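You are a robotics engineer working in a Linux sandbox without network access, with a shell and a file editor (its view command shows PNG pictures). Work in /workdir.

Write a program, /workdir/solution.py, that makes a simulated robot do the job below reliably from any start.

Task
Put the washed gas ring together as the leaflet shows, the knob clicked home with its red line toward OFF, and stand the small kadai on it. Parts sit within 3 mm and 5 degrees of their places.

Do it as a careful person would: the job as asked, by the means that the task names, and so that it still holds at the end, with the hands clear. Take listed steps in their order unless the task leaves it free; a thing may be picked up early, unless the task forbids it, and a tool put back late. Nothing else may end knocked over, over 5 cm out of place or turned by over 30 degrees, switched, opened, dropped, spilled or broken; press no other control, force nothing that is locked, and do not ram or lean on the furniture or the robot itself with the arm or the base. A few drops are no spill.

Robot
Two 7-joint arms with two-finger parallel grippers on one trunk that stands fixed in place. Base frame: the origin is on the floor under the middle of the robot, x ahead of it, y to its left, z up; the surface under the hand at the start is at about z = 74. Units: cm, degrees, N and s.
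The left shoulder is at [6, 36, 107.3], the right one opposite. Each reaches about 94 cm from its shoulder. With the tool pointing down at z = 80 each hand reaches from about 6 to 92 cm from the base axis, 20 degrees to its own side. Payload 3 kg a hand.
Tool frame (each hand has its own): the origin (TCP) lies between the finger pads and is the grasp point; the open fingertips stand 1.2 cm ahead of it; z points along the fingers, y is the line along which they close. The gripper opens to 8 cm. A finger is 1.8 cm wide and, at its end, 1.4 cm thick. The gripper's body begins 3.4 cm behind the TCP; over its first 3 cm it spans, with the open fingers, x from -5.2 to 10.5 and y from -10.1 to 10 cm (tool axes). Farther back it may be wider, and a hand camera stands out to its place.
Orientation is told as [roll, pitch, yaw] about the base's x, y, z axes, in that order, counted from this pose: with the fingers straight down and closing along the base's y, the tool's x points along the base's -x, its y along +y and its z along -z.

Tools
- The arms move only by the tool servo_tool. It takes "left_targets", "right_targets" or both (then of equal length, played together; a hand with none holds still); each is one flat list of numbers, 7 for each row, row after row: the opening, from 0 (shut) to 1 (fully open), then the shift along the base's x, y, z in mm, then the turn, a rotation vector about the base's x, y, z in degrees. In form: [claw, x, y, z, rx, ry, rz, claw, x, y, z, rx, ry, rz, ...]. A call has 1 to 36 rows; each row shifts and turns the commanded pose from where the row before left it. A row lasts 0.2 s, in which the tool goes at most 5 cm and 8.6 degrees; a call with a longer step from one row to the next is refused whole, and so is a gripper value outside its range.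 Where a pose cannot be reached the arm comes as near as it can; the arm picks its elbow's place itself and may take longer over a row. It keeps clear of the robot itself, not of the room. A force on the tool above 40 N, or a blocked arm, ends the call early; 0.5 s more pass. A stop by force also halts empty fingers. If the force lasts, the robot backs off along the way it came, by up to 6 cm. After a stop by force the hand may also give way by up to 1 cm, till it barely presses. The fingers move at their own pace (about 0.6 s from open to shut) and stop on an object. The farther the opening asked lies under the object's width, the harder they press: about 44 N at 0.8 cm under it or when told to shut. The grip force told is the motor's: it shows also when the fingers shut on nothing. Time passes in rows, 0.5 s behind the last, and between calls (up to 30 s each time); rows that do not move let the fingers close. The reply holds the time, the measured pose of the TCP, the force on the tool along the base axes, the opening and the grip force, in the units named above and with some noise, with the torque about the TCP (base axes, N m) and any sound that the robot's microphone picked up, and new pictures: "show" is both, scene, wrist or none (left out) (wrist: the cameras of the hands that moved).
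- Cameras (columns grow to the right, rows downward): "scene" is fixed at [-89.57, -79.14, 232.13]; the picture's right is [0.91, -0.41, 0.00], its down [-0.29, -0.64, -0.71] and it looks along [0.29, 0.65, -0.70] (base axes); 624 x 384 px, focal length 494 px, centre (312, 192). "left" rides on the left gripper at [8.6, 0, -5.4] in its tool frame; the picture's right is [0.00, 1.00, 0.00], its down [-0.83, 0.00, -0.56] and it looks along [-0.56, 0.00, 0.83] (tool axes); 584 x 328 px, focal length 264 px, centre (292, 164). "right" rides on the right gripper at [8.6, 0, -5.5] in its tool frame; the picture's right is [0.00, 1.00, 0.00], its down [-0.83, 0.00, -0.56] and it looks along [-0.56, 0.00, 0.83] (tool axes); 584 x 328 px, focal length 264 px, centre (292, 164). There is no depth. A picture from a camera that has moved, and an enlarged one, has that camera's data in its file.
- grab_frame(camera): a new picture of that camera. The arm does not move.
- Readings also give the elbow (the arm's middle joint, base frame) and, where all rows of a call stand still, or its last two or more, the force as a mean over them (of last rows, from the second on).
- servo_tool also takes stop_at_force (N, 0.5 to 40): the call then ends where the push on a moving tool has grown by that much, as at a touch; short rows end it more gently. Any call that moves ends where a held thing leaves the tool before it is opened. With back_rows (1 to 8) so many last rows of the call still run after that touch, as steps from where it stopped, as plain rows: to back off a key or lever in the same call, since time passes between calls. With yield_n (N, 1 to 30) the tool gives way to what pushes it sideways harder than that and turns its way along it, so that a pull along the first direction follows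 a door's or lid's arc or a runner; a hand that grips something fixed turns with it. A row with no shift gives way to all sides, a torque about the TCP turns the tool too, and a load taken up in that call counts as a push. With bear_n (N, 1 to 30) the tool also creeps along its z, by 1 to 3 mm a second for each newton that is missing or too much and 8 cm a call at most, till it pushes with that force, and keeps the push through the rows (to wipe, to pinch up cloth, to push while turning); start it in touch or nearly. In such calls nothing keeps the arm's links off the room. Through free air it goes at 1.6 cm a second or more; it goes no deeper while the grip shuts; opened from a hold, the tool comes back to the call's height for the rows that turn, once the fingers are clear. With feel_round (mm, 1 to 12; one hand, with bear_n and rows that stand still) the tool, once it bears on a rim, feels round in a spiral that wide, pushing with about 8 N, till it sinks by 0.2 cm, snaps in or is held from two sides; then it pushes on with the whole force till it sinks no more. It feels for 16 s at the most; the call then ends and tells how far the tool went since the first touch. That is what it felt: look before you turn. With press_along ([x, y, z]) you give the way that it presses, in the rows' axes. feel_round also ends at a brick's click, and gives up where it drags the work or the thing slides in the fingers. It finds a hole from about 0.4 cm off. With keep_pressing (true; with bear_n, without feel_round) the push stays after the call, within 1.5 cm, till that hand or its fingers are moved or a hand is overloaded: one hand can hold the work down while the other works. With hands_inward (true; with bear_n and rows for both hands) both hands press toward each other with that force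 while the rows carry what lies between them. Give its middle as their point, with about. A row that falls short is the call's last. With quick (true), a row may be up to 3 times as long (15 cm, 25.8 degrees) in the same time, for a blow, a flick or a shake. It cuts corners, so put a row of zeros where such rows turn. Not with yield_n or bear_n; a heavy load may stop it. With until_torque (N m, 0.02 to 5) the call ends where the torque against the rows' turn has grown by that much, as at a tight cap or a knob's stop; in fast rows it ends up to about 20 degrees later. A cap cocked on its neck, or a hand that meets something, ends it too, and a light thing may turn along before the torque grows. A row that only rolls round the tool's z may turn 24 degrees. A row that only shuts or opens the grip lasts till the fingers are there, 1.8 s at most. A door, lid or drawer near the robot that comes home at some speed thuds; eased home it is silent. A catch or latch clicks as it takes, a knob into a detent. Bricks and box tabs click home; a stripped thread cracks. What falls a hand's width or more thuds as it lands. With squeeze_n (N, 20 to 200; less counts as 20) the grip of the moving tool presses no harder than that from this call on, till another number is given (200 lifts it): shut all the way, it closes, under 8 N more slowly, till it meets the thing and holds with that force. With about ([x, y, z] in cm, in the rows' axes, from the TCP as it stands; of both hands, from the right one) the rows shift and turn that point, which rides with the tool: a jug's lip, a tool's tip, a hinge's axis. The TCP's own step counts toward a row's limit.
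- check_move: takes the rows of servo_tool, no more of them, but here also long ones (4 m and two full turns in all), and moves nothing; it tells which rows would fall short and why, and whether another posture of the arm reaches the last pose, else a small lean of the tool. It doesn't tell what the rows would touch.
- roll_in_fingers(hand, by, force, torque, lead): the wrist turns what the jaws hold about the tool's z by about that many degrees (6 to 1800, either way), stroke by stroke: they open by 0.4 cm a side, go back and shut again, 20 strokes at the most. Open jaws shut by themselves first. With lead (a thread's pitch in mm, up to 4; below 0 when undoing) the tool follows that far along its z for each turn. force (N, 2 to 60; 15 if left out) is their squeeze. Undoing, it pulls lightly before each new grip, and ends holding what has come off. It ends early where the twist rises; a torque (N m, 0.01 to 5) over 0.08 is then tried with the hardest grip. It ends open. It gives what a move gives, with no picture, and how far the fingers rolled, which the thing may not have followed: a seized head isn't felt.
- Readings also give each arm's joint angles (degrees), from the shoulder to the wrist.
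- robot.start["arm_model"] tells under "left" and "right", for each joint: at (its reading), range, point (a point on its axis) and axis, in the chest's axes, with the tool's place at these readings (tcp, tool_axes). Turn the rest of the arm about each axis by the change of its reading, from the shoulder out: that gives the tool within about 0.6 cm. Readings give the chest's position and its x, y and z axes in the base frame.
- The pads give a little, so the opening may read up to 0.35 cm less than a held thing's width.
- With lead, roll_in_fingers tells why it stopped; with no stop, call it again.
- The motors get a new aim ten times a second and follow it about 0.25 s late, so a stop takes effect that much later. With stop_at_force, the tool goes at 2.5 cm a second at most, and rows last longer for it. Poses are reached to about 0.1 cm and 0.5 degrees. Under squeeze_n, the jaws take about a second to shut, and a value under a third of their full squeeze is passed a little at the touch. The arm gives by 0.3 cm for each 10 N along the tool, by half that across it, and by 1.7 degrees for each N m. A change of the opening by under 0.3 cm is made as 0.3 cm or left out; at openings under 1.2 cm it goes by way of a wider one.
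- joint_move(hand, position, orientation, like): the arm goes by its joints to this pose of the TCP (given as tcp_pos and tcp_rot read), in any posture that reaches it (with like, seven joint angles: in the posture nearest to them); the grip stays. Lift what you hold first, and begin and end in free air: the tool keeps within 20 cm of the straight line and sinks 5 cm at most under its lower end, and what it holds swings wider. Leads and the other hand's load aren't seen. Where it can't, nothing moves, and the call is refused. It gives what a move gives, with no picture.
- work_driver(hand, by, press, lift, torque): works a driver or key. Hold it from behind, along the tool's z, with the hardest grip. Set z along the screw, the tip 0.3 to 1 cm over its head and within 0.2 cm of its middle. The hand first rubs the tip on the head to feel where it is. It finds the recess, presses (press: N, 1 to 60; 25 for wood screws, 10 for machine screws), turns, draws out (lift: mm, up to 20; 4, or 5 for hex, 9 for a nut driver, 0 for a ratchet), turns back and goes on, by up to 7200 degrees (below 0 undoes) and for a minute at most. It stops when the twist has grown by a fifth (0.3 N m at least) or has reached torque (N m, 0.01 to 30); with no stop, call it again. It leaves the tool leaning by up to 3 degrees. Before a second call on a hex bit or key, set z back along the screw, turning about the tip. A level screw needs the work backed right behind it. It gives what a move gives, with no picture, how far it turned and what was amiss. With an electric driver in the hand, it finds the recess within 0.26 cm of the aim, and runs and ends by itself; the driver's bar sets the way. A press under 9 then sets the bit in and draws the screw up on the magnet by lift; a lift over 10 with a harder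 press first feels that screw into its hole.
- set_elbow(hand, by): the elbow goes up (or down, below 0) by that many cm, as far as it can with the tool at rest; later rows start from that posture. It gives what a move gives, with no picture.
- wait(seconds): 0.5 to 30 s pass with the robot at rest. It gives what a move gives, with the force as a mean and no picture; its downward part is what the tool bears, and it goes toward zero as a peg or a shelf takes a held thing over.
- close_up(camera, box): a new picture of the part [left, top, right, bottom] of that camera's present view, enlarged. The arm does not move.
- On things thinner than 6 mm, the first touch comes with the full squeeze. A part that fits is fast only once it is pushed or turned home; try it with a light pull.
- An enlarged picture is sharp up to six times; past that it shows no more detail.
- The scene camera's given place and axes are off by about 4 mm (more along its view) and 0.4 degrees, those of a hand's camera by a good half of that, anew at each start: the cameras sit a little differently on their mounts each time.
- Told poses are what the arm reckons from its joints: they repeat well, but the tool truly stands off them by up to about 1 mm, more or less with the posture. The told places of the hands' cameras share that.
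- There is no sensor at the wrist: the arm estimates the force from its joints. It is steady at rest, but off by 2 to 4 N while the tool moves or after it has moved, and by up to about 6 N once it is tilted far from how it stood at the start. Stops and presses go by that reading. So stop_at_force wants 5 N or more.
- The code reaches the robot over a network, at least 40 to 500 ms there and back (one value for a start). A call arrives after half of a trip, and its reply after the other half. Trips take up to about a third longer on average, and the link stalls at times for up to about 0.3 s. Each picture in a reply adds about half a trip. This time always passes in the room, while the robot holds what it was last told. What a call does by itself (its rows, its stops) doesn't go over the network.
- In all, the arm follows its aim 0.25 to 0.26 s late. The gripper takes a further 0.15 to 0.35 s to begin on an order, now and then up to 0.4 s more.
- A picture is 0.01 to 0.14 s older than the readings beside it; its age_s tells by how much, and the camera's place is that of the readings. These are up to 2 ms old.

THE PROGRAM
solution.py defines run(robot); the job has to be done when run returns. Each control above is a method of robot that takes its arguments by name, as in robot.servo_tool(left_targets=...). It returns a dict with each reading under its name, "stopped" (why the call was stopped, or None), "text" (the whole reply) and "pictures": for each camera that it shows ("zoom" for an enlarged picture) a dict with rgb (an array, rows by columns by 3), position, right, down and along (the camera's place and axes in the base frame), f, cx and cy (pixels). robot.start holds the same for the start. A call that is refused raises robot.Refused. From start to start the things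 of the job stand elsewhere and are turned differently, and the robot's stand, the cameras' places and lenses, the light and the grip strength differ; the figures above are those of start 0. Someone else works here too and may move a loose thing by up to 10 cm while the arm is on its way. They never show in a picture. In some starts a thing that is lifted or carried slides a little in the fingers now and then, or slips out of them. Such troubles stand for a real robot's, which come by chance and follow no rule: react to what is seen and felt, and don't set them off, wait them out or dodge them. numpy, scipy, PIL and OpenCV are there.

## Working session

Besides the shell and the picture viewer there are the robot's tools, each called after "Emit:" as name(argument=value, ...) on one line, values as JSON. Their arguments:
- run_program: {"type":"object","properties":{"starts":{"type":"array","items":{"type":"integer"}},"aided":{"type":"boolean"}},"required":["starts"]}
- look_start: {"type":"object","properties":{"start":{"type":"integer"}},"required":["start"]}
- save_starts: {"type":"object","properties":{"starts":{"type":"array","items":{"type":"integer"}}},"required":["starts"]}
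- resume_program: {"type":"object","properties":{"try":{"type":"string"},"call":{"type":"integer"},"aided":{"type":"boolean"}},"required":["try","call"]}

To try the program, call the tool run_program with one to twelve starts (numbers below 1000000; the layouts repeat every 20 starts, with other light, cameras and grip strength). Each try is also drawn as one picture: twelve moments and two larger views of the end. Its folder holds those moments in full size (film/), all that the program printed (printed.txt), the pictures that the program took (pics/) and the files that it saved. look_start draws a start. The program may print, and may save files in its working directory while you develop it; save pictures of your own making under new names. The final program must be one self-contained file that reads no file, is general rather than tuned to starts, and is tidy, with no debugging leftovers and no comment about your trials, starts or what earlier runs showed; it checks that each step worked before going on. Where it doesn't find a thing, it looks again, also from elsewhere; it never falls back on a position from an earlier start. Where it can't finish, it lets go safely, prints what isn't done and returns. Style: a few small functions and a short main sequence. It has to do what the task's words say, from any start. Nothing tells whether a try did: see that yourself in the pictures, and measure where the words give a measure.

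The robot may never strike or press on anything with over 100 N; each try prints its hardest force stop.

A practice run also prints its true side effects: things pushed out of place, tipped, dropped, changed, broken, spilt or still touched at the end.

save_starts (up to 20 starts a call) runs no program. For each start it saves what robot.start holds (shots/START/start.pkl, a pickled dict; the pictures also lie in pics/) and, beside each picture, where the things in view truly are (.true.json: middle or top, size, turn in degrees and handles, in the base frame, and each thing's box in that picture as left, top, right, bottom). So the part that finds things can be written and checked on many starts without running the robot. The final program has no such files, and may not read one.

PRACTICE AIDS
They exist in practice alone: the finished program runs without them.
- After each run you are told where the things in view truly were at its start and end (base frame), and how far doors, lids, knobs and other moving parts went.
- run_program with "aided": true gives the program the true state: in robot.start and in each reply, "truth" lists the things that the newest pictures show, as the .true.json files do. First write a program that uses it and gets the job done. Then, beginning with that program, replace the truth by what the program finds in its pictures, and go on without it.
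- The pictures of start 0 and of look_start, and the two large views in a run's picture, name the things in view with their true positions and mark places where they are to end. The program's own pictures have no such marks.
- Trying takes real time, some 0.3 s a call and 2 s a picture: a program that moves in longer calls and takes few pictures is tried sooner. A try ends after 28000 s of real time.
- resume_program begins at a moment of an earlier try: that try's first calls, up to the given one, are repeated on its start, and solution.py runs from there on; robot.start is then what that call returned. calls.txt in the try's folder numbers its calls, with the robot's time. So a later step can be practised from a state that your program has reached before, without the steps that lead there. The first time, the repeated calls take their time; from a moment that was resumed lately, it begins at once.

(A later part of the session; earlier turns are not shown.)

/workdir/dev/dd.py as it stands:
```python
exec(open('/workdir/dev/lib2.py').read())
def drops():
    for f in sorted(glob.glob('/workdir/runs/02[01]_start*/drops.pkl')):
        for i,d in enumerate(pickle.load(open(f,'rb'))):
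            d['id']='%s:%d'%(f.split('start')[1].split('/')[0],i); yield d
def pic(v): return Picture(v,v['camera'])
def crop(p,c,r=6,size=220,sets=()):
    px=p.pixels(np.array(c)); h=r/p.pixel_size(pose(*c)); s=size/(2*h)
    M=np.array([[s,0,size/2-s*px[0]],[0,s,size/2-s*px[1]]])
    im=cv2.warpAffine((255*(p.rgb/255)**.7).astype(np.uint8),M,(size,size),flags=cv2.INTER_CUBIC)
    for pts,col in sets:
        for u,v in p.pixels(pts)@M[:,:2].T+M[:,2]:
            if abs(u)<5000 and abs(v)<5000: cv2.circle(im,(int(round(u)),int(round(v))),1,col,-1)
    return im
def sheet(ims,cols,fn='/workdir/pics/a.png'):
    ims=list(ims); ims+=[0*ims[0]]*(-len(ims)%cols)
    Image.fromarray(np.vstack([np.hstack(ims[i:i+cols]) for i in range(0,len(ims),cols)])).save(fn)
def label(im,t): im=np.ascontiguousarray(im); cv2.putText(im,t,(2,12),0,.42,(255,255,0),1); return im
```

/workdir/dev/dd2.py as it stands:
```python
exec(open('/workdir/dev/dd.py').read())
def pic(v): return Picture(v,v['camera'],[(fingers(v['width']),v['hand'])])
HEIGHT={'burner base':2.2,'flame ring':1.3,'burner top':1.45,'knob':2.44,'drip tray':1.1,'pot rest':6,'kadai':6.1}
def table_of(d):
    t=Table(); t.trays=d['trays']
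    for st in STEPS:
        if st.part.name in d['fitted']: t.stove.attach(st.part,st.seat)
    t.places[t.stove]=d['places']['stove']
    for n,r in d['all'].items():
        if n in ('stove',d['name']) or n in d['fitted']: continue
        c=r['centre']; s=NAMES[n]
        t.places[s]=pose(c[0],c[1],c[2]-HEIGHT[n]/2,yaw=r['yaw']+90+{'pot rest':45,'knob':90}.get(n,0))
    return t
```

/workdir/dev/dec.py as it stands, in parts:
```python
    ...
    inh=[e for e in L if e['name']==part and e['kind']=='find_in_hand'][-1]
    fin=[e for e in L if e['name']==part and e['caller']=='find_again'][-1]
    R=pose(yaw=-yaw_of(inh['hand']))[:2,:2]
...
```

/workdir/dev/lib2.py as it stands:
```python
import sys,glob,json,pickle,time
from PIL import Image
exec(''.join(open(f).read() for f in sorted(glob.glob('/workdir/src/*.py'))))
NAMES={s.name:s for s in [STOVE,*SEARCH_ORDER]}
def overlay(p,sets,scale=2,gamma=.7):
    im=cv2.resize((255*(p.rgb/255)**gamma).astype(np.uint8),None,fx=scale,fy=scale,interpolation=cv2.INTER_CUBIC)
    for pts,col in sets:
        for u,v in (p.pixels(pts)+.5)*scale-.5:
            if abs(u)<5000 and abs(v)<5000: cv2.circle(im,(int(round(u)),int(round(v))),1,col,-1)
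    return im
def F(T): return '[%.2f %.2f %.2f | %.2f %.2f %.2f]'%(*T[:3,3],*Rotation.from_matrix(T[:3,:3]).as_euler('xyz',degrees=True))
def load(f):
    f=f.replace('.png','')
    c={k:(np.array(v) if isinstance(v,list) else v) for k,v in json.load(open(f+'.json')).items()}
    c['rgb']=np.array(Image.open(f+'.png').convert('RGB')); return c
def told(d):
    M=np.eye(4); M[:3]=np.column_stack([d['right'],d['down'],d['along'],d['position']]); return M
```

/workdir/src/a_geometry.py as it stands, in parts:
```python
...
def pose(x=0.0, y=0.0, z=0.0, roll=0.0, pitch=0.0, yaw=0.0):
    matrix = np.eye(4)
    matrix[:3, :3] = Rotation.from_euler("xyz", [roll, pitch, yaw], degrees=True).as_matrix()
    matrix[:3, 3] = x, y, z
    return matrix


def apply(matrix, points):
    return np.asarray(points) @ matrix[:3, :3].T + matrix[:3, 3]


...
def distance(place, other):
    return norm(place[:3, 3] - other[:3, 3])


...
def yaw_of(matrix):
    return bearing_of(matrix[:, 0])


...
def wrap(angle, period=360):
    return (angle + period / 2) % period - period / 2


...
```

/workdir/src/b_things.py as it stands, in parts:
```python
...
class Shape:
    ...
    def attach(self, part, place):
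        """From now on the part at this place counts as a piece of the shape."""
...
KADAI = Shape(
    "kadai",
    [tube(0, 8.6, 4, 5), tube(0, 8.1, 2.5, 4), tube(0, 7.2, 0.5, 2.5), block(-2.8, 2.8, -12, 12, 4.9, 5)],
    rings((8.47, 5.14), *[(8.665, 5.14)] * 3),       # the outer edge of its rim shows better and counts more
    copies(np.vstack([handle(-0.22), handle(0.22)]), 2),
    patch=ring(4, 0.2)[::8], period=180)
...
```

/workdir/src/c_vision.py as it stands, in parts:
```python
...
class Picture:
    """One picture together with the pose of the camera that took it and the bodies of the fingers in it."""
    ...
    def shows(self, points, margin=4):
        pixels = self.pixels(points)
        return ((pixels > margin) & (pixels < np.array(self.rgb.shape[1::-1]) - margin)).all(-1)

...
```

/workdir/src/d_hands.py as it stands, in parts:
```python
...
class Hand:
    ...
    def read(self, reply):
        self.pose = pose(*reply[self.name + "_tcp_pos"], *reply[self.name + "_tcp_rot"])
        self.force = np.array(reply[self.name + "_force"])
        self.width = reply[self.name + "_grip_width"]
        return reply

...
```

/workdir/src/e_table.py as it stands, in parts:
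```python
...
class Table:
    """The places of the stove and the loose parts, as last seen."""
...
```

```bash
cd /workdir && sed -i "s/ and e\['caller'\]=='find_again'\]/]/" dev/dec.py && python3 dev/dec.py
```

```text
start20 l l [[-0.13, 0.01], [-0.17, 0.02], [-0.03, 0.04], [0.01, -0.13], [-0.13, -0.14], [-0.08, 0.03]] 0
start23 l l [[0.03, 0.01], [0.02, 0.03], [-0.01, -0.01], [0.02, -0.01], [0.05, 0.03], [0.07, -0.0]] 0
start28 l l [[0.09, -0.07], [0.13, -0.1], [0.06, 0.02], [0.12, 0.08], [0.2, -0.04], [0.06, -0.05]] 0
start29 l l [[-0.02, 0.03], [0.04, 0.03], [0.06, 0.02], [0.03, -0.03], [0.01, -0.02], [0.08, 0.02]] 0
start34 l l [[0.05, 0.01], [-0.0, -0.01], [0.06, -0.0], [0.08, 0.01], [0.01, 0.0], [0.04, 0.0]] 0
start35 l l [[0.0, -0.0], [-0.06, 0.02], [0.03, 0.04], [0.0, -0.02], [-0.09, -0.04], [0.02, -0.01]] 0
start37 l l [[0.01, 0.07], [-0.01, 0.08], [-0.07, 0.05], [0.04, 0.05], [0.1, 0.08], [-0.03, 0.03]] 0
start38 l l [[-0.11, 0.11], [-0.24, 0.22], [0.01, 0.02], [0.13, 0.08], [-0.12, 0.28], [-0.03, -0.02]] -0
start39 l l [[-0.02, 0.08], [0.08, 0.08], [0.04, 0.03], [-0.02, -0.04], [0.02, 0.01], [0.04, 0.08]] -0
start41 l l [[-0.0, -0.02], [-0.12, 0.04], [-0.01, 0.04], [-0.05, 0.0], [-0.16, 0.0], [0.03, 0.09]] -0
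start42 l l [[0.06, 0.01], [0.07, 0.01], [0.08, 0.02], [0.05, 0.04], [0.04, 0.04], [0.08, -0.07]] 0
start44 l l [[0.05, 0.02], [0.08, 0.02], [0.04, 0.06], [0.05, -0.01], [0.09, -0.06], [0.05, 0.02]] 0
pot rest early, local, inhand, release, final, seen
mean [-0.    0.02 -0.01  0.04  0.02  0.03  0.04  0.    0.    0.01  0.03  0.01] 
rms  [0.06 0.05 0.11 0.08 0.05 0.03 0.06 0.06 0.1  0.1  0.06 0.05]
start20 l l [[-0.13, 0.04], [-0.27, -0.0], [-0.07, 0.11], [0.13, 0.05], [-0.07, -0.06], [-0.28, 0.08]] 18
start23 r l [[-0.01, -0.03], [-0.0, -0.12], [0.02, 0.03], [0.06, -0.0], [0.03, -0.15], [-0.09, 0.05]] -18
start28 r l [[-0.08, -0.08], [-0.08, -0.21], [-0.04, -0.01], [0.03, -0.07], [-0.01, -0.28], [-0.1, 0.04]] -19
start29 l l [[0.0, 0.03], [0.06, -0.01], [-0.02, 0.03], [0.03, -0.08], [0.11, -0.11], [-0.09, 0.04]] 18
start34 r l [[-0.0, -0.05], [0.04, -0.06], [-0.02, -0.01], [-0.06, 0.03], [0.0, -0.01], [-0.07, -0.01]] -18
start35 l l [[0.0, 0.0], [-0.05, -0.04], [-0.04, 0.03], [-0.13, 0.1], [-0.13, 0.04], [0.05, -0.07]] 18
start37 r l [[0.07, -0.02], [-0.02, -0.1], [0.05, 0.11], [-0.01, 0.14], [-0.08, -0.07], [-0.03, 0.02]] -18
start38 l l [[-0.08, 0.13], [-0.15, 0.32], [0.01, -0.02], [-0.04, 0.0], [-0.2, 0.34], [-0.07, 0.02]] 18
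start39 l l [[-0.03, 0.08], [0.01, 0.11], [0.02, -0.09], [0.01, -0.05], [-0.0, 0.15], [-0.05, 0.02]] 18
start41 l l [[-0.0, -0.02], [-0.09, 0.08], [-0.01, 0.02], [-0.01, -0.0], [-0.09, 0.06], [-0.07, 0.03]] 18
start42 l l [[0.02, 0.05], [0.03, 0.06], [0.01, 0.03], [0.07, 0.03], [0.09, 0.06], [-0.01, -0.02]] 18
start44 l l [[0.03, 0.04], [0.07, 0.1], [0.09, 0.02], [0.03, -0.05], [0.01, 0.04], [0.07, -0.03]] 18
kadai early, local, inhand, release, final, seen
mean [-0.02  0.01 -0.04  0.01 -0.    0.02  0.01  0.01 -0.03  0.   -0.06  0.01] 
rms  [0.06 0.06 0.1  0.13 0.04 0.05 0.06 0.06 0.09 0.15 0.1  0.04]
```

```bash
cd /workdir && cat > dev/kd.py <<'E'
exec(open('/workdir/dev/dd2.py').read())
def P(v): return Picture(v,v['camera'],v['fingers'])
def logs(pat='026'):
    for d in sorted(glob.glob(f'/workdir/runs/{pat}_*')):
        for i,e in enumerate(pickle.load(open(d+'/log.pkl','rb'))):
            e['id']=d.split('start')[1]+':%d'%i; yield e
def table_for(e):
    t=Table()
    for n,where in e['fitted']: t.stove.attach(NAMES[n],where)
    for n,p in e['places'].items(): t.places[t.stove if n=='stove' else NAMES[n]]=p
    return t
E
cat > dev/kd1.py <<'E'
exec(open('/workdir/dev/kd.py').read())
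ims=[]
for e in logs():
    if e['name']=='kadai' and e['kind']=='refine' and e['zoom']:
        T=e['truth'][0]; r=e['result']; dy=wrap(yaw_of(r)-yaw_of(T),180); h=distance(e['hand'],T)
        print(e['id'],'%.0f'%h,'%.1f'%dy,end=' | ')
        if abs(dy)>1.2:
            z=P(e['zoom']); U=pose(*r[:3,3],yaw=yaw_of(T))
            for s in (1,-1):
                c=apply(U,(0,s*10.3,5.5))
                if z.shows(c,-15): ims.append(label(crop(z,c,4,300,[(apply(U,KADAI.sharp[:,0]),(255,0,255))]),'%s %.0f %.1f'%(e['id'],h,dy)))
sheet(ims[:18],6)
E
python3 dev/kd1.py
```

```text
20:14 22 0.3 | 20:15 11 0.6 | 20:20 22 0.9 | 23:12 22 0.2 | 23:13 11 3.7 | 23:15 22 0.0 | 23:16 11 0.7 | 23:21 22 0.5 | 28:12 22 -0.2 | 28:13 11 3.4 | 28:18 22 1.7 | 29:12 22 -0.6 | 29:13 11 -0.9 | 29:18 22 -1.1 | 34:12 22 0.3 | 34:13 11 0.4 | 34:18 22 -0.2 | 35:12 22 -0.6 | 35:13 12 -1.1 | 35:18 22 0.0 | 37:13 22 0.5 | 37:14 11 0.2 | 37:19 22 0.7 | 38:13 22 -0.1 | 38:14 11 -1.3 | 38:19 22 0.3 | 39:12 22 -0.5 | 39:13 11 -1.5 | 39:18 22 -0.0 | 41:12 21 -19.4 | 41:13 22 0.6 | 41:14 22 0.1 | 41:15 11 -3.3 | 41:20 22 -1.3 | 42:15 22 -0.4 | 42:16 11 -1.1 | 42:21 22 -0.3 | 44:12 22 -0.3 | 44:13 12 -0.0 | 44:18 22 -0.1 | 
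```

View /workdir/pics/a.png

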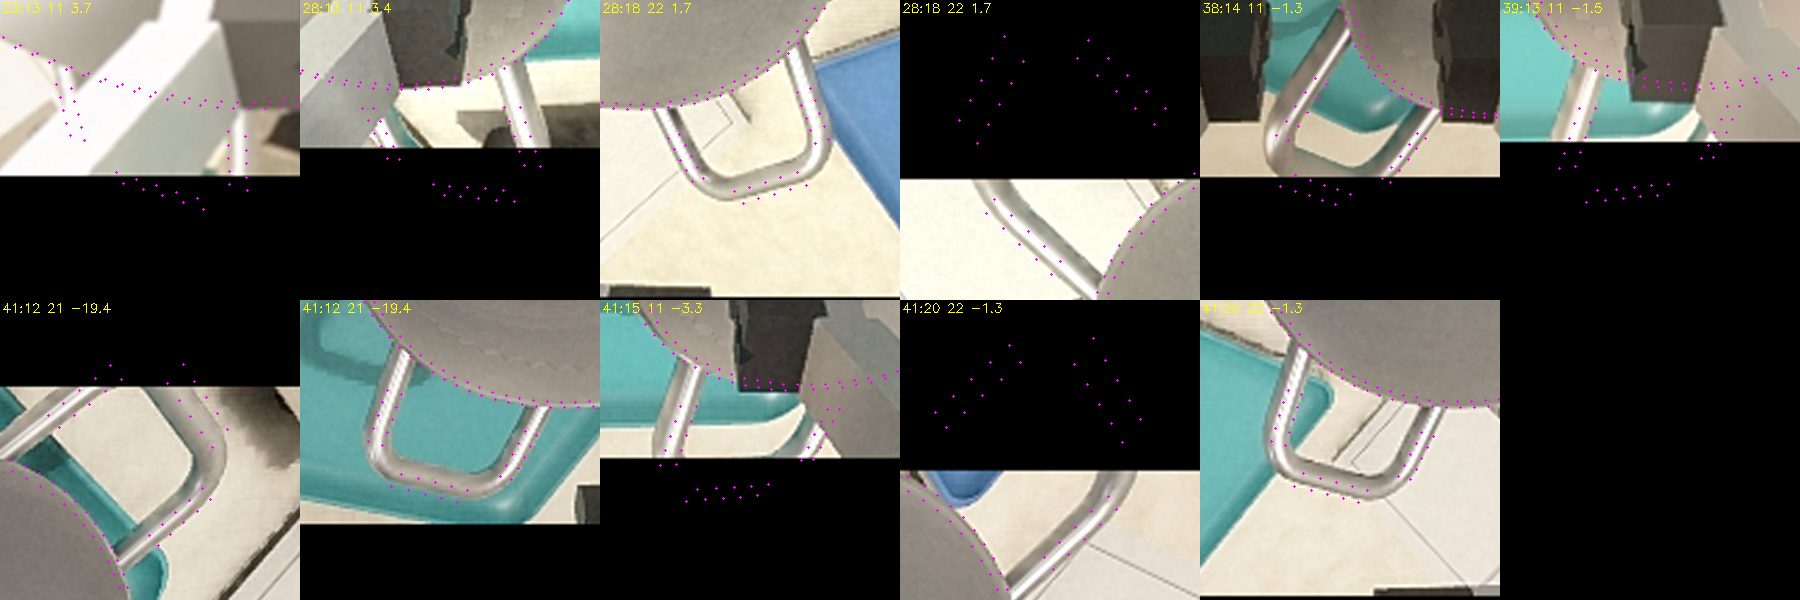

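```bash
cd /workdir && grep -B1 "NOT SEATED" runs/026_start3[78]/printed.txt | cut -c1-190; grep -n "see .*knob" runs/026_start38/printed.txt | head -5 | cut -c1-150; ls runs/026_start38/pics | wc -l;  sed -n '222,226p' runs/026_start38/calls.txt; ls runs/026_start38/pics | tr '\n' ' ' | sed 's/[0-9a-z_]*\.json //g' | cut -c1-2600
```

```text
runs/026_start37/printed.txt- 181.3 #101    see l o021 flame ring score 0.41 vis 0.62 [49.82 12.36 82.77 | -2.1 4.8 7.7]  err [-0.08  0.06 -0.03] yaw 0.0 truetilt 0
runs/026_start37/printed.txt: 181.3 #101 NOT SEATED flame ring [-0.03 -0.00 0.00 | -2.1 4.8 -0.0] TRUE [ 0.13 -0.01  0.  ] yaw 0 tilt 0
--
runs/026_start38/printed.txt- 276.8 #155    see l o033 burner top score 0.65 vis 0.72 [51.68 27.19 83.48 | 1.3 4.9 6.3]  err [-0.02  0.09 -0.02] yaw 0.0 truetilt 0
runs/026_start38/printed.txt: 276.8 #155 NOT SEATED burner top [-0.02 -0.01 0.02 | 1.3 4.9 -0.0] TRUE [0.01 0.09 0.  ] yaw 0 tilt 0
88: 372.8 #217    see l o048 knob score 0.58 vis 0.72 [44.99 -19.34 73.90 | 0.0 -0.0 -43.5]  err [-0.01  0.06 -0.1 ] yaw -0.5 truetilt 0
89: 377.1 #220    see l o049 knob score 0.56 vis 0.73 [44.95 -19.33 73.92 | 0.0 -0.0 -43.3]  err [-0.05  0.07 -0.08] yaw -0.3 truetilt 0
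98: 463.9 #253    see l o053 knob score 0.58 vis 0.73 [44.99 -19.39 73.93 | 0.0 -0.0 -43.6]  err [-0.01  0.01 -0.07] yaw -0.6 truetilt 0
99: 468.2 #256    see l o054 knob score 0.56 vis 0.73 [44.99 -19.37 73.89 | 0.0 -0.0 -43.5]  err [-0.01  0.03 -0.11] yaw -0.5 truetilt 0
101: 477.4 #261    see l o055 knob score 0.31 vis 0.59 [44.99 -19.30 75.87 | 0.2 -0.1 -43.5]  err [-0.01  0.   -0.13] yaw -0.5 truetilt 0
270
222 384.6 s servo_tool
223 386.9 s servo_tool
224 387.3 s grab_frame
225 389.1 s servo_tool
226 393.2 s servo_tool
000_left.png 000_right.png 000_scene.png 006_left.png 007_right.png 014_left.png 015_zoom.png 017_left.png 018_zoom.png 029_left.png 030_right.png 037_left.png 038_zoom.png 041_left.png 042_zoom.png 045_left.png 046_zoom.png 051_left.png 053_zoom.png 055_left.png 056_zoom.png 061_left.png 062_zoom.png 068_left.png 069_zoom.png 070_zoom.png 072_left.png 073_zoom.png 082_left.png 083_zoom.png 088_left.png 089_zoom.png 091_left.png 092_zoom.png 097_left.png 098_zoom.png 103_left.png 104_zoom.png 105_zoom.png 107_left.png 108_zoom.png 117_left.png 118_zoom.png 122_left.png 123_zoom.png 126_left.png 127_zoom.png 132_left.png 133_zoom.png 138_left.png 139_zoom.png 140_zoom.png 142_left.png 143_zoom.png 151_left.png 152_zoom.png 157_left.png 158_zoom.png 160_left.png 161_zoom.png 166_left.png 167_zoom.png 171_left.png 172_zoom.png 173_zoom.png 176_left.png 177_zoom.png 184_left.png 185_zoom.png 189_left.png 190_zoom.png 192_left.png 193_zoom.png 198_left.png 199_zoom.png 202_left.png 203_zoom.png 204_zoom.png 206_left.png 207_zoom.png 215_left.png 216_zoom.png 219_left.png 220_zoom.png 223_left.png 224_zoom.png 228_left.png 229_zoom.png 234_left.png 235_zoom.png 236_zoom.png 238_left.png 239_zoom.png 246_left.png 247_zoom.png 252_left.png 253_zoom.png 255_left.png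 256_zoom.png 261_left.png 272_left.png 273_right.png 278_right.png 279_zoom.png 281_right.png 282_zoom.png 284_right.png 285_zoom.png 292_left.png 293_zoom.png 295_left.png 296_zoom.png 300_left.png 301_zoom.png 306_left.png 307_zoom.png 308_zoom.png 309_zoom.png 311_left.png 312_zoom.png 329_left.png 330_zoom.png 333_left.png 334_zoom.png 336_left.png 337_zoom.png 342_left.png 343_zoom.png 347_left.png 348_zoom.png 349_zoom.png 351_left.png 352_zoom.png 360_left.png 361_zoom.png 
```

```bash
cd /workdir && python3 - <<'E'
from PIL import Image
import glob,numpy as np
fs=[glob.glob(f'/workdir/runs/026_start{s}')[0] for s in ('37/o021*','38/o033*','38/pics/261_left.png','38/o055*','23/o037*','23/o036*')]
ims=[np.array(Image.open(f).convert('RGB').resize((584,328))) for f in fs]
Image.fromarray(np.vstack([np.hstack(ims[:3]),np.hstack(ims[3:])])).save('pics/a.png')
E
grep -hE "knob score" runs/02[56]*/printed.txt | awk '{print $8}' | sort | head -30 | tr '\n' ' '; grep -hE "open 0 w 2\.[4-9]|open 0 w 3" runs/02[56]*/printed.txt | awk '{print $6}' | sort | tr '\n' ' '; grep -A9 "310.9 #214" runs/026_start23/printed.txt | cut -c1-150
```

```text
0.31 0.43 0.44 0.44 0.44 0.46 0.47 0.49 0.49 0.49 0.49 0.49 0.50 0.51 0.52 0.52 0.52 0.52 0.52 0.52 0.52 0.52 0.53 0.53 0.53 0.53 0.53 0.53 0.53 0.53 2.72 2.73 2.73 2.74 2.74 2.74 2.74 2.74 2.74 2.75 2.75 2.75 2.75 2.75 2.75 2.75 2.75 2.75 2.75 2.75 2.76 3.38  310.9 #214 grip knob right [46.67 -28.72 76.17 | -0.2 -13.7 67.7] seat [42.28 6.63 80.30 | 0.0 0.0 80.0] lean 15 z 1.91 clear 0.9
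 319.1 #218    see r o046 knob score 0.58 vis 0.73 [46.76 -28.46 74.38 | -0.0 0.0 90.5]  err [-0.04 -0.06 -0.02] yaw -0.5 truetilt 0
 321.8 #221    see r o047 knob score 0.52 vis 0.73 [46.76 -28.47 74.39 | -0.0 -0.0 91.3]  err [-0.04 -0.07 -0.01] yaw 0.3 truetilt 0
 327.6 #223    open 0 w 2.73 F [-2.  -0.3  4.6]
 329.6 #226    see r o048 knob score 0.49 vis 0.55 [46.71 -28.45 76.32 | -0.4 -0.6 91.8]  err [ 0.01 -0.05  0.02] yaw 1.8 truetilt 0
 335.9 #231    see r o049 knob score 0.43 vis 0.55 [41.22 5.05 88.02 | -0.6 0.1 80.0]  err [ 0.02  0.05 -0.08] yaw 2.0 truetilt 1
 335.9 #232    see r o050 stove score 0.51 vis 0.46 [42.96 10.09 79.99 | -0.0 0.0 -9.8]  err [-0.06 -0.08 -0.01] yaw 0.2 truetilt 0
 338.1 #236    see r o051 knob score 0.44 vis 0.55 [42.50 6.76 83.47 | 0.7 1.1 79.8]  err [-0.   -0.04  0.07] yaw 1.8 truetilt 1
 349.1 #247    ! servo_tool  snap
 349.1 #247    row [42.26  6.54 82.22] [-2.  -5.  18.1] 2.73
```

View /workdir/pics/a.png

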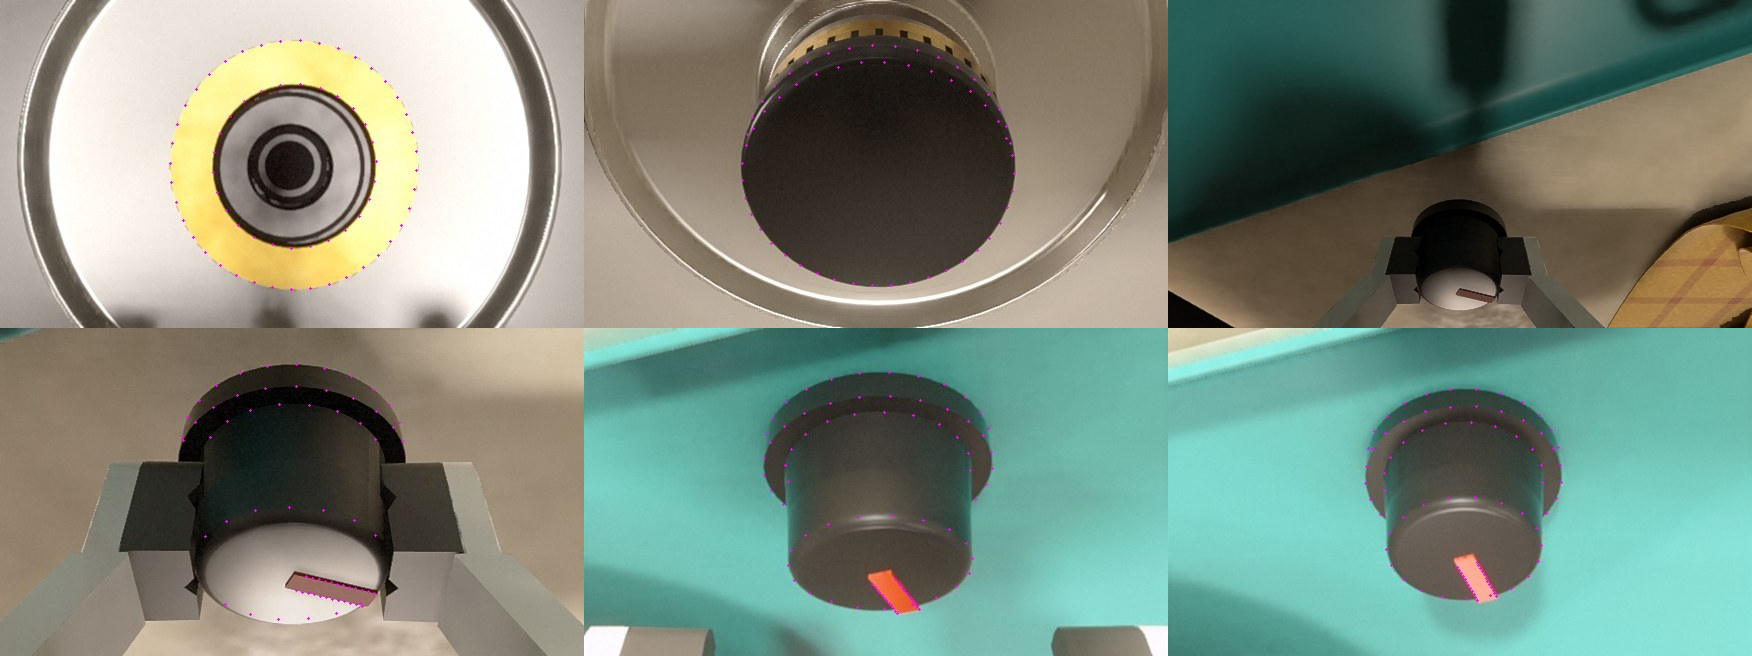

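```bash
cd /workdir; wc -l src/*.py; cat src/a_geometry.py src/b_things.py
```

```text
  118 src/a_geometry.py
  179 src/b_things.py
  175 src/c_vision.py
  153 src/d_hands.py
  171 src/e_table.py
   73 src/ee_lost.py
  251 src/f_job.py
 1120 total
"""Put the gas ring together as the leaflet shows and stand the kadai on it.

Units are cm and degrees; a pose is a 4 x 4 matrix in the base frame. Things are
found by fitting their edges to the pictures of the hand cameras.
"""
from copy import copy
from itertools import product
from operator import itemgetter

import cv2
import numpy as np
from numpy.linalg import inv, norm
from scipy.optimize import least_squares
from scipy.spatial.transform import Rotation


# ---------------------------------------------------------------- geometry


def pose(x=0.0, y=0.0, z=0.0, roll=0.0, pitch=0.0, yaw=0.0):
    matrix = np.eye(4)
    matrix[:3, :3] = Rotation.from_euler("xyz", [roll, pitch, yaw], degrees=True).as_matrix()
    matrix[:3, 3] = x, y, z
    return matrix


def apply(matrix, points):
    return np.asarray(points) @ matrix[:3, :3].T + matrix[:3, 3]


def shifted(place, shifts):
    """The place moved by each of the shifts (base axes)."""
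    places = np.tile(place, (len(shifts), 1, 1))
    places[:, :3, 3] += shifts
    return places


def raised(place, height):
    return pose(z=height) @ place


def upright(place):
    return pose(*place[:3, 3], yaw=yaw_of(place))


def distance(place, other):
    return norm(place[:3, 3] - other[:3, 3])


def bearing_of(vector):
    return np.degrees(np.arctan2(vector[1], vector[0]))


def yaw_of(matrix):
    return bearing_of(matrix[:, 0])


def tilt_of(matrix):
    return np.degrees(np.arccos(np.clip(matrix[2, 2], -1, 1)))


def wrap(angle, period=360):
    return (angle + period / 2) % period - period / 2


def span(reach, step):
    return np.arange(-round(reach / step), round(reach / step) + 1) * step


def grid(xs, ys, zs=(0,)):
    return np.stack(np.meshgrid(xs, ys, zs), -1).reshape(-1, 3)


def ring(radius, z, x=0.0, y=0.0):
    """A level circle as an edge: an array of short strokes (n, 2, 3)."""
    count = int(np.clip(14 * radius, 12, 120))
    angle = np.linspace(0, 2 * np.pi, count, endpoint=False)[:, None] + [0, 0.01]
    return np.stack([x + radius * np.cos(angle), y + radius * np.sin(angle), z + 0 * angle], -1)


def line(start, end, count=8):
    """A straight edge as an array of short strokes (n, 2, 3)."""
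    share = (np.arange(count)[:, None] + [0.5, 0.51]) / count
    return np.add(start, share[..., None] * np.subtract(end, start))


def copies(edges, count):
    """The edges repeated evenly round the z axis."""
    return np.vstack([apply(pose(yaw=360 * k / count), edges) for k in range(count)])


def tube(inner, outer, bottom, top, x=0.0, y=0.0):
    return x, y, 0, 0, inner or -1, outer, bottom, top


def block(x0, x1, y0, y1, bottom, top):
    return (x0 + x1) / 2, (y0 + y1) / 2, abs(x1 - x0) / 2 - 0.1, abs(y1 - y0) / 2 - 0.1, -1, 0.1, bottom, top


def side_gap(solid, points):
    """How far the points lie outside the outline of a tube or block."""
    out = norm(np.maximum(abs(points[..., :2] - solid[:2]) - solid[2:4], 0), axis=-1)
    return np.maximum(out - solid[5], solid[4] - out)


def hidden(points, eye, solids, place, margin):
    """Which of the points the solids at this place hide from the eye."""
    points, behind = apply(inv(place), points), np.zeros(len(points), bool)
    rays = apply(inv(place), eye) - points + 1e-6
    across = norm(rays[:, :2], axis=1)
    for solid in np.array(solids):
        enters, leaves = np.sort((solid[6:, None] - points[:, 2]) / rays[:, 2], axis=0)
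        nearest = ((solid[:2] - points[:, :2]) * rays[:, :2]).sum(1) / across ** 2
        half = (norm(solid[2:4]) + solid[5] + margin) / across
        first, last = np.maximum(enters, nearest - half).clip(0.005), np.minimum(leaves, nearest + half).clip(None, 1)
        crossings = points + np.linspace(first, last, 10)[1:, :, None] * rays
        behind |= (side_gap(solid, crossings) < margin).any(0) & (first < last)
    return behind


# ---------------------------------------------------------------- the things

TABLE_Z, PLATE_Z = 74.0, 80.0
TRAY_FLOOR, TRAY_RIM = 0.4, 1.3                 # over the table
BURNER, SPINDLE = (12.59, 4.21), (0, -3.3)    # on the stove, from its red dot


def tint(rgb, weights, low, high):
    """From 0 to 1, how strongly a colour leans the given way, whatever its brightness."""
    return np.clip((np.log(rgb + 12) @ np.float32(weights) - low) / (high - low), 0, 1)


def red(rgb):
    return tint(rgb, (1, -1.5, 0.5), 0.25, 0.5)


def brass(rgb):
    return tint(rgb, (-0.7, 1.7, -1), 0.15, 0.3)


def tray_colour(rgb):
    return tint(rgb, (-1, 0.5, 0.5), 0.06, 0.2)


def plain(rgb):
    return 1 - np.maximum(brass(rgb), tray_colour(rgb))


class Shape:
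    """A thing in its own frame: origin in the middle of its foot, z up."""

    def __init__(self, name, solids, circles, details=(), outline=(), underside=None,
                 colour=plain, patch=None, share=0.5, period=0):
        self.name = name
        self.bodies = [(solids, pose())]                    # tubes and blocks, the widest first
        self.radius, self.waist = solids[0][5], np.mean(solids[0][6:])
        self.circles = circles                              # edges round the z axis
        self.sharp = np.array([*circles, *details])         # edges to measure by
        self.edges = np.array([*self.sharp, *outline])      # edges to know it by
        walls = [ring(solid[5], solid[7], *solid[:2]) for solid in solids if not solid[2]]
        self.points = np.vstack([self.edges, *walls])[:, 0]             # points to keep clear of
        self.patch, self.colour, self.share = patch, colour, share      # points, a share of which have the colour
        self.period = period                                # the turn after which it looks the same; 0 if round
        self.underside = None if underside is None else Shape(
            name, solids, underside, colour=plain if colour is red else colour, patch=patch * (1, 1, 0))

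    def face(self, place, eye):
        """The shape as it looks from there."""
        return self.underside if self.underside and apply(inv(place), eye)[2] < self.waist else self

    def lies(self, step):
        """Ways in which it may come to lie after a fall, as poses about the middle of its waist."""
        step, most = (step, 180) if self.underside else (step / 2.5, 40)
        return [pose(yaw=yaw) @ pose(roll=tilt) @ pose(z=-self.waist) for tilt in np.arange(0, most + 1, step)
                for yaw in np.linspace(0, 360, int(360 * np.sin(np.radians(tilt)) / step) or 1, endpoint=False)]

    def lowest(self, place):
        return min(place[2, 3], apply(place, self.points)[:, 2].min())

    def bodies_at(self, place):
        return [(solids, place @ where) for solids, where in self.bodies]

    def attach(self, part, place):
        """From now on the part at this place counts as a piece of the shape."""
        self.bodies = self.bodies + part.bodies_at(place)
        self.points = np.vstack([self.points, apply(place, part.points)])
        if part is not DRIP_TRAY:       # it mirrors the things on it, which blurs its edges
            def joined(own, new):
                covered = hidden(own[:, 0], apply(place, (0, 0, 30)), *self.bodies[-1], 0)
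                return np.vstack([own[~covered], apply(place, new)])

            self.sharp, self.edges = joined(self.sharp, part.sharp), joined(self.edges, part.edges)


def rings(*sizes, at=(0, 0)):
    return np.vstack([ring(radius, z, *at) for radius, z in sizes])


def loop(*corners, count=8):
    return np.vstack([line(a, b, count) for a, b in zip(corners, corners[1:])])


def rectangle(x, y, z):
    return copies(loop((x, -y, z), (x, y, z), (-x, y, z), count=36), 2)


def handle(side):
    """One edge of the tube that a handle of the kadai is bent from."""
    arms = [line((way * (2.37 + side), 9.2, 5.05), (way * (2.2 + side), 10.8, 5.62), 5) for way in (-1, 1)]
    return np.vstack(arms + [line((-1.4, 11.4 + side, 5.8), (1.4, 11.4 + side, 5.8), 5)])


CASE = block(-3, 22.6, -7.4, 15.8, TABLE_Z - PLATE_Z, -0.3)
STOVE = Shape(
    "stove",
    [CASE, tube(0, 2.3, 0, 1.1, *BURNER), tube(0, 1.0, 1.2, 2.2, *BURNER), tube(0, 0.3, 0, 1.6, *SPINDLE)],
    rings((0.555, 0.03)),
    np.vstack([rings((2.3, 0), (2.08, 1.22), (0.646, 2.42), (0.646, 2.42), at=BURNER), rings((1.1, 0.29), at=SPINDLE)]),
    rectangle(12.8, 11.6, 0) + (9.85, 4.2, 0),
    colour=red, patch=ring(0.25, 0), period=360)
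DRIP_TRAY = Shape(
    "drip tray",
    [tube(7.0, 7.55, 0.2, 0.95), tube(2.4, 7.0, 0, 0.2), tube(2.4, 2.9, 0.2, 1.05)],
    rings((7.56, 1.0), (2.38, 1.09), (3.1, 0.25)),
    patch=ring(5, 0.3)[::8])
BASE = Shape(
    "burner base",
    [tube(1.07, 2.7, 0.5, 1.6), tube(1.07, 1.85, 1.6, 2.1), tube(1.07, 2.2, 0.15, 0.5)],
    rings((1.058, 2.2), (1.695, 2.2), (1.85, 2.05), (1.85, 1.6), (2.695, 1.6), (2.695, 0.5)),
    underside=rings((2.24, 0), (1.19, 0), (1.07, 0.15), (2.695, 0.5), (2.695, 1.6)),
    patch=ring(2.1, 1.6)[::2])
FLAME_RING = Shape(
    "flame ring",
    [tube(1.92, 2.9, 0, 1.3)],
    rings((1.91, 1.3), (2.895, 1.3), (2.89, 0.02)),
    underside=rings((2.04, 0), (1.92, 0.15), (2.89, 0.02), (2.895, 1.3)),
    colour=brass, patch=ring(2.4, 1.3)[::2])
TOP = Shape(
    "burner top",
    [tube(0, 2.95, 0.6, 1.2), tube(0, 1.7, 0.1, 0.6)],
    rings((2.9, 1.23), (2.94, 0.6)),
    underside=rings((1.85, 0.19), (1.67, 0), (2.94, 0.6), (2.9, 1.23)),
    patch=rings((1, 1.4), (2.4, 1.4))[::2])
POT_REST = Shape(
    "pot rest",
    [tube(7.75, 8.5, 0, 0.7), *[block(3.6 * way, 9.2 * way, -0.2, 0.2, 4.8, 6) for way in (-1, 1)],
     *[block(-0.2, 0.2, 3.6 * way, 9.2 * way, 4.8, 6) for way in (-1, 1)]],
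    rings((7.74, 0.7), (8.49, 0.7)),
    copies(np.vstack([line((3.8, y, 5.98), (9, y, 5.98)) for y in (-0.185, 0.185)]), 4),
    patch=ring(8.15, 0.7)[::8], period=90)
KNOB = Shape(
    "knob",
    [tube(0, 1.9, 0, 0.48), tube(0, 1.48, 0.48, 2.2)],
    rings((1.89, 0), (1.89, 0.49), (1.53, 0.49), (1.39, 2.24)),
    np.vstack([line((0.1, y, 2.44), (1.25, y, 2.44), 12) for y in (-0.187, 0.187)]),
    underside=rings((0.46, 0), (1.89, 0), (1.89, 0.49), (1.39, 2.24)),
    colour=red, patch=copies(ring(0.8, 2.44)[:1], 24), share=0.06, period=360)
KADAI = Shape(
    "kadai",
    [tube(0, 8.6, 4, 5), tube(0, 8.1, 2.5, 4), tube(0, 7.2, 0.5, 2.5), block(-2.8, 2.8, -12, 12, 4.9, 5)],
    rings((8.47, 5.14), *[(8.665, 5.14)] * 3),       # the outer edge of its rim shows better and counts more
    copies(np.vstack([handle(-0.22), handle(0.22)]), 2),
    patch=ring(4, 0.2)[::8], period=180)


class Step:
    """One picture of the leaflet."""

    def __init__(self, part, seat, grips, width, opening, leeway=0.6, hover=8, peek=(0, 0, 8), press=0):
        self.part = part
        self.seat = seat            # where it belongs, in the stove's frame
        self.grips = grips          # poses of the hand in the part's frame
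        self.width = width          # what the fingers close on
        self.opening = opening      # how wide they come down
        self.leeway = leeway        # how much less deep they may go
        self.hover = hover          # from how far back the hand sees the whole part
        self.peek = peek            # shift of the hand from where it sees the seat past the part
        self.press = press          # the most that it may be pushed with, if it clicks home


def grips_round(z):
    return [pose(z=z, yaw=yaw) for yaw in range(0, 360, 10)]


PRONG_GRIPS = [pose(yaw=yaw) @ pose(-6.5, 0, 5.4) for yaw in range(0, 360, 90)]
FLAT_GRIPS = [pose(z=1.95, yaw=yaw) for yaw in np.arange(22.5, 360, 45)]
WALL_GRIPS = [pose(yaw=side + way * yaw) @ pose(0, 7.84, 3.5, roll=-19) @ pose(yaw=90 - 90 * way)
              for side, way, yaw in product((90, 270), (1, -1), (-56.25, -33.75, -11.25, 11.25))]
STEPS = [
    Step(DRIP_TRAY, pose(*BURNER), grips_round(1.7), 5.55, 8, leeway=0.3, peek=(-5.5, 0, 5)),
    Step(BASE, pose(*BURNER, 1.2), grips_round(1.7), 5.3, 6.8),
    Step(FLAME_RING, pose(*BURNER, 2.8), grips_round(1.5), 5.75, 7.1, leeway=0.7),
    Step(TOP, pose(*BURNER, 3.5), grips_round(1.7), 5.8, 7.2, leeway=0.45),
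    Step(POT_REST, pose(*BURNER, yaw=45), PRONG_GRIPS, 0.4, 2.8),
    Step(KNOB, pose(*SPINDLE, 0.3, yaw=90), FLAT_GRIPS, 2.7, 4.2, leeway=0.8, press=34),
    Step(KADAI, pose(*BURNER, 6), WALL_GRIPS, 0.3, 2.8, hover=15, peek=(4, 0, 6)),
]
```

```bash
cd /workdir; cat src/c_vision.py
```

```text
# ---------------------------------------------------------------- seeing

RANDOM = np.random.default_rng(0)


class Picture:
    """One picture together with the pose of the camera that took it and the bodies of the fingers in it."""

    def __init__(self, data, camera, fingers=()):
        self.camera, self.eye, self.fingers = camera, camera[:3, 3], fingers
        self.f, self.centre = data["f"], np.array([data["cx"], data["cy"]]) - 0.5
        self.rgb = data["rgb"].astype(np.float32)
        self.colours = {colour: colour(self.rgb) for colour in (red, brass, plain)}
        self.soft = cv2.GaussianBlur(np.sqrt(self.rgb), (0, 0), 1.0)
        gx, gy = np.gradient(self.soft, axis=(1, 0))
        xx, yy, xy = (gx * gx).sum(2), (gy * gy).sum(2), (gx * gy).sum(2)
        slope = xx + yy + 1e-6
        ridge = cv2.morphologyEx(slope ** 0.5, cv2.MORPH_TOPHAT, cv2.getStructuringElement(cv2.MORPH_ELLIPSE, (5, 5))) ** 2
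        weight = ridge / (ridge + 0.002 + 0.04 * slope) / slope       # shading and highlights make no ridges
        self.grain = cv2.GaussianBlur(np.dstack([xx - yy, 2 * xy]) * weight[..., None], (0, 0), 1.0)

    def pixels(self, points):
        seen = apply(inv(self.camera), points)
        return self.centre + self.f * seen[..., :2] / np.maximum(seen[..., 2:], 0.1)

    def shows(self, points, margin=4):
        pixels = self.pixels(points)
        return ((pixels > margin) & (pixels < np.array(self.rgb.shape[1::-1]) - margin)).all(-1)

    def pixel_size(self, place):
        return distance(place, self.camera) / self.f

    def traces(self, points, places):
        """Columns and rows at which the points of a thing show, for each of many places of it."""
        seen = np.float32(inv(self.camera)[:3] @ places) @ np.float32(np.c_[points, np.ones(len(points))].T)
        scale = np.float32(self.f) / np.maximum(seen[:, 2], 0.1)
        return seen[:, 0] * scale + np.float32(self.centre[0]), seen[:, 1] * scale + np.float32(self.centre[1])

    def agreement(self, edges, places):
        """For each place, how well the picture shows these edges (1 at best)."""
        scores = []
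        for some in batches(places):
            (u, v), (u1, v1) = self.traces(edges[:, 0], some), self.traces(edges[:, 1], some)
            a, b, grain = u1 - u, v1 - v, cv2.remap(self.grain, u, v, cv2.INTER_LINEAR)
            scores.append((((b * b - a * a) * grain[..., 0] - 2 * a * b * grain[..., 1]) / (a * a + b * b + 1e-9)).mean(1))
        return np.concatenate(scores)

    def colour_match(self, shape, places):
        """For each place, how well the picture shows the shape's colour (1 at best)."""
        shares = [cv2.remap(self.colours[shape.colour], *self.traces(shape.patch[:, 0], some), cv2.INTER_LINEAR).mean(1)
                  for some in batches(places)]
        return 0.2 + 0.8 * np.minimum(np.concatenate(shares) / shape.share, 1)

    def visible(self, edges, shape, place, others):
        """Those of the shape's edges that are in view; others are the bodies of other things."""
        points = apply(place, edges[:, 0])
        clear = self.shows(points)
        for bodies, margin in ((shape.bodies_at(place), -0.03), ([*others, *self.fingers], 0.15)):
            for body in bodies:
                clear &= ~hidden(points, self.eye, *body, margin)
        return edges[clear]

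    def nearest_edges(self, strokes, reach):
        """For each stroke, the strongest edge within reach pixels across it: pixel, normal, weight."""
        start, end = self.pixels(strokes).transpose(1, 0, 2)
        normal = (end - start)[:, ::-1] * [1, -1] / norm(end - start, axis=1)[:, None]
        steps = span(reach + 1, 0.5)
        across = (start[:, None] + steps[:, None] * normal[:, None]).astype(np.float32)
        profile = cv2.remap(self.soft, across, None, cv2.INTER_LINEAR, borderMode=cv2.BORDER_REPLICATE)
        slope, steps = norm(profile[:, 2:] - profile[:, :-2], axis=2), steps[2:-2]
        before, here, after = slope[:, :-2], slope[:, 1:-1], slope[:, 2:]
        peaks = here * (here > before) * (here >= after)
        best = np.arange(len(start)), (np.sqrt(peaks) * np.exp(-(steps / reach) ** 2)).argmax(1)
        fine = 0.25 * (before - after)[best] / np.minimum((before - 2 * here + after)[best], -1e-6)
        offset = steps[best[1]] + np.clip(fine, -0.25, 0.25)
        return start + offset[:, None] * normal, normal, np.clip(peaks[best] / 0.3, 0, 1)


def batches(places):
    return np.array_split(places, len(places) // 2000 + 1)


def views_of(pictures, shape, place, others, kind="sharp"):
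    """Pairs of a picture and the edges of this kind that it should show of the shape at about this place."""
    views = [(picture, picture.visible(getattr(shape.face(place, picture.eye), kind), shape, place, others))
             for picture in pictures]
    return [(picture, edges) for picture, edges in views if len(edges) >= 10]


def agreement(views, places):
    return np.average([picture.agreement(edges, places) for picture, edges in views], 0, [len(edges) for _, edges in views])


def climb(views, guess, spread, pivot=None):
    """The pose that agrees best with the views, out of many drawn ever closer round the best so far.

    The spread tells how far it may be shifted along and turned about the axes of the pivot (or its own).
    """
    pivot, places = guess if pivot is None else pivot, guess[None]
    for scale, count in ((1, 20000), (0.3, 6000), (0.1, 4000)):
        count //= len(views) ** 2
        changes = RANDOM.normal(size=(count, 6)) * spread * scale * RANDOM.uniform(0.3, 1.2, (count, 1)) ** 2
        moves = shifted(pose(), changes[:, :3])
        moves[:, :3, :3] = Rotation.from_rotvec(changes[:, 3:], degrees=True).as_matrix()
        places = pivot @ moves @ inv(pivot) @ places[RANDOM.integers(len(places), size=count)]
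        scores = agreement(views, places) - 0.04 * norm(places[:, :3, 3] - guess[:3, 3], axis=1)
        places = places[np.argsort(scores)[-40:]]
    return places[-1]


def fit(views, guess, slack, pivot=None):
    """The pose close to the guess that lays the edges on the pictures; the slack is told like a spread."""
    pivot, change = guess if pivot is None else pivot, np.zeros(6)

    def moved(change):
        return pivot @ pose(*change) @ inv(pivot) @ guess

    def misfit(change, matches, reach):
        place = moved(change)
        miss = np.concatenate([weight * ((picture.pixels(apply(place, edges[:, 0])) - found) * normal).sum(1)
                               for (picture, edges), (found, normal, weight) in zip(views, matches)])
        return np.r_[miss / np.sqrt(np.hypot(1, miss * 5 / reach)), change / slack]

    for reach in (4, 3, 2) if views else ():
        matches = [picture.nearest_edges(apply(moved(change), edges), reach) for picture, edges in views]
        change = least_squares(misfit, change, method="lm", max_nfev=60, args=(matches, reach)).x
    return moved(change)


def measure(pictures, shape, guess, others, slack, spread=None, pivot=None, least=0.1):
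    """A score for how well the pictures show the shape about the guess, and its pose there."""
    views = views_of(pictures, shape, guess, others, "edges")
    if spread and views:
        guess = climb(views, guess, spread, pivot)
    views = views_of(pictures, shape, guess, others)
    if sum(len(edges) for _, edges in views) < least * len(shape.sharp):
        return 0, guess
    place, colours = fit(views, guess, slack, pivot), []
    for picture, patch in views_of(pictures, shape, place, others, "patch"):
        face = shape.face(place, picture.eye)
        if len(patch) > 0.7 * len(face.patch):
            colours.append(picture.colour_match(face, place[None])[0])
    return (agreement(views, place[None])[0] * max(colours, default=1) if views else 0), place


def likely_places(picture, shape, edges, places, before=None):
    """The few places at which the picture best shows these edges of the shape, and the one before did not."""
    for some in (edges[::len(edges) // 12], edges):
        scores = picture.agreement(some, places) - (before.agreement(some, places).clip(0) if before else 0)
        scores *= picture.colour_match(shape, places)
        best = np.argsort(scores)[-3000:]
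        scores, places = scores[best], places[best]
    return spaced(scores, places, 5)


def spaced(scores, places, count):
    """The best few of the places that lie at least 2 cm apart, each with its score."""
    scores, places, best = np.array(scores), np.array(places), []
    while len(best) < count and scores.max(initial=0) > 0.1:
        best.append((scores.max(), places[scores.argmax()]))
        scores[norm(places[:, :2, 3] - best[-1][1][:2, 3], axis=1) < 2] = 0
    return best


def best_turn(picture, shape, place):
    if not shape.face(place, picture.eye).period:
        return place
    places = place @ np.array([pose(yaw=yaw) for yaw in span(shape.period / 2, shape.period / 600)])
    return places[(picture.agreement(shape.edges, places) * picture.colour_match(shape, places)).argmax()]


def best_of(sightings):
    return max(sightings, key=itemgetter(0), default=(0, None))
```

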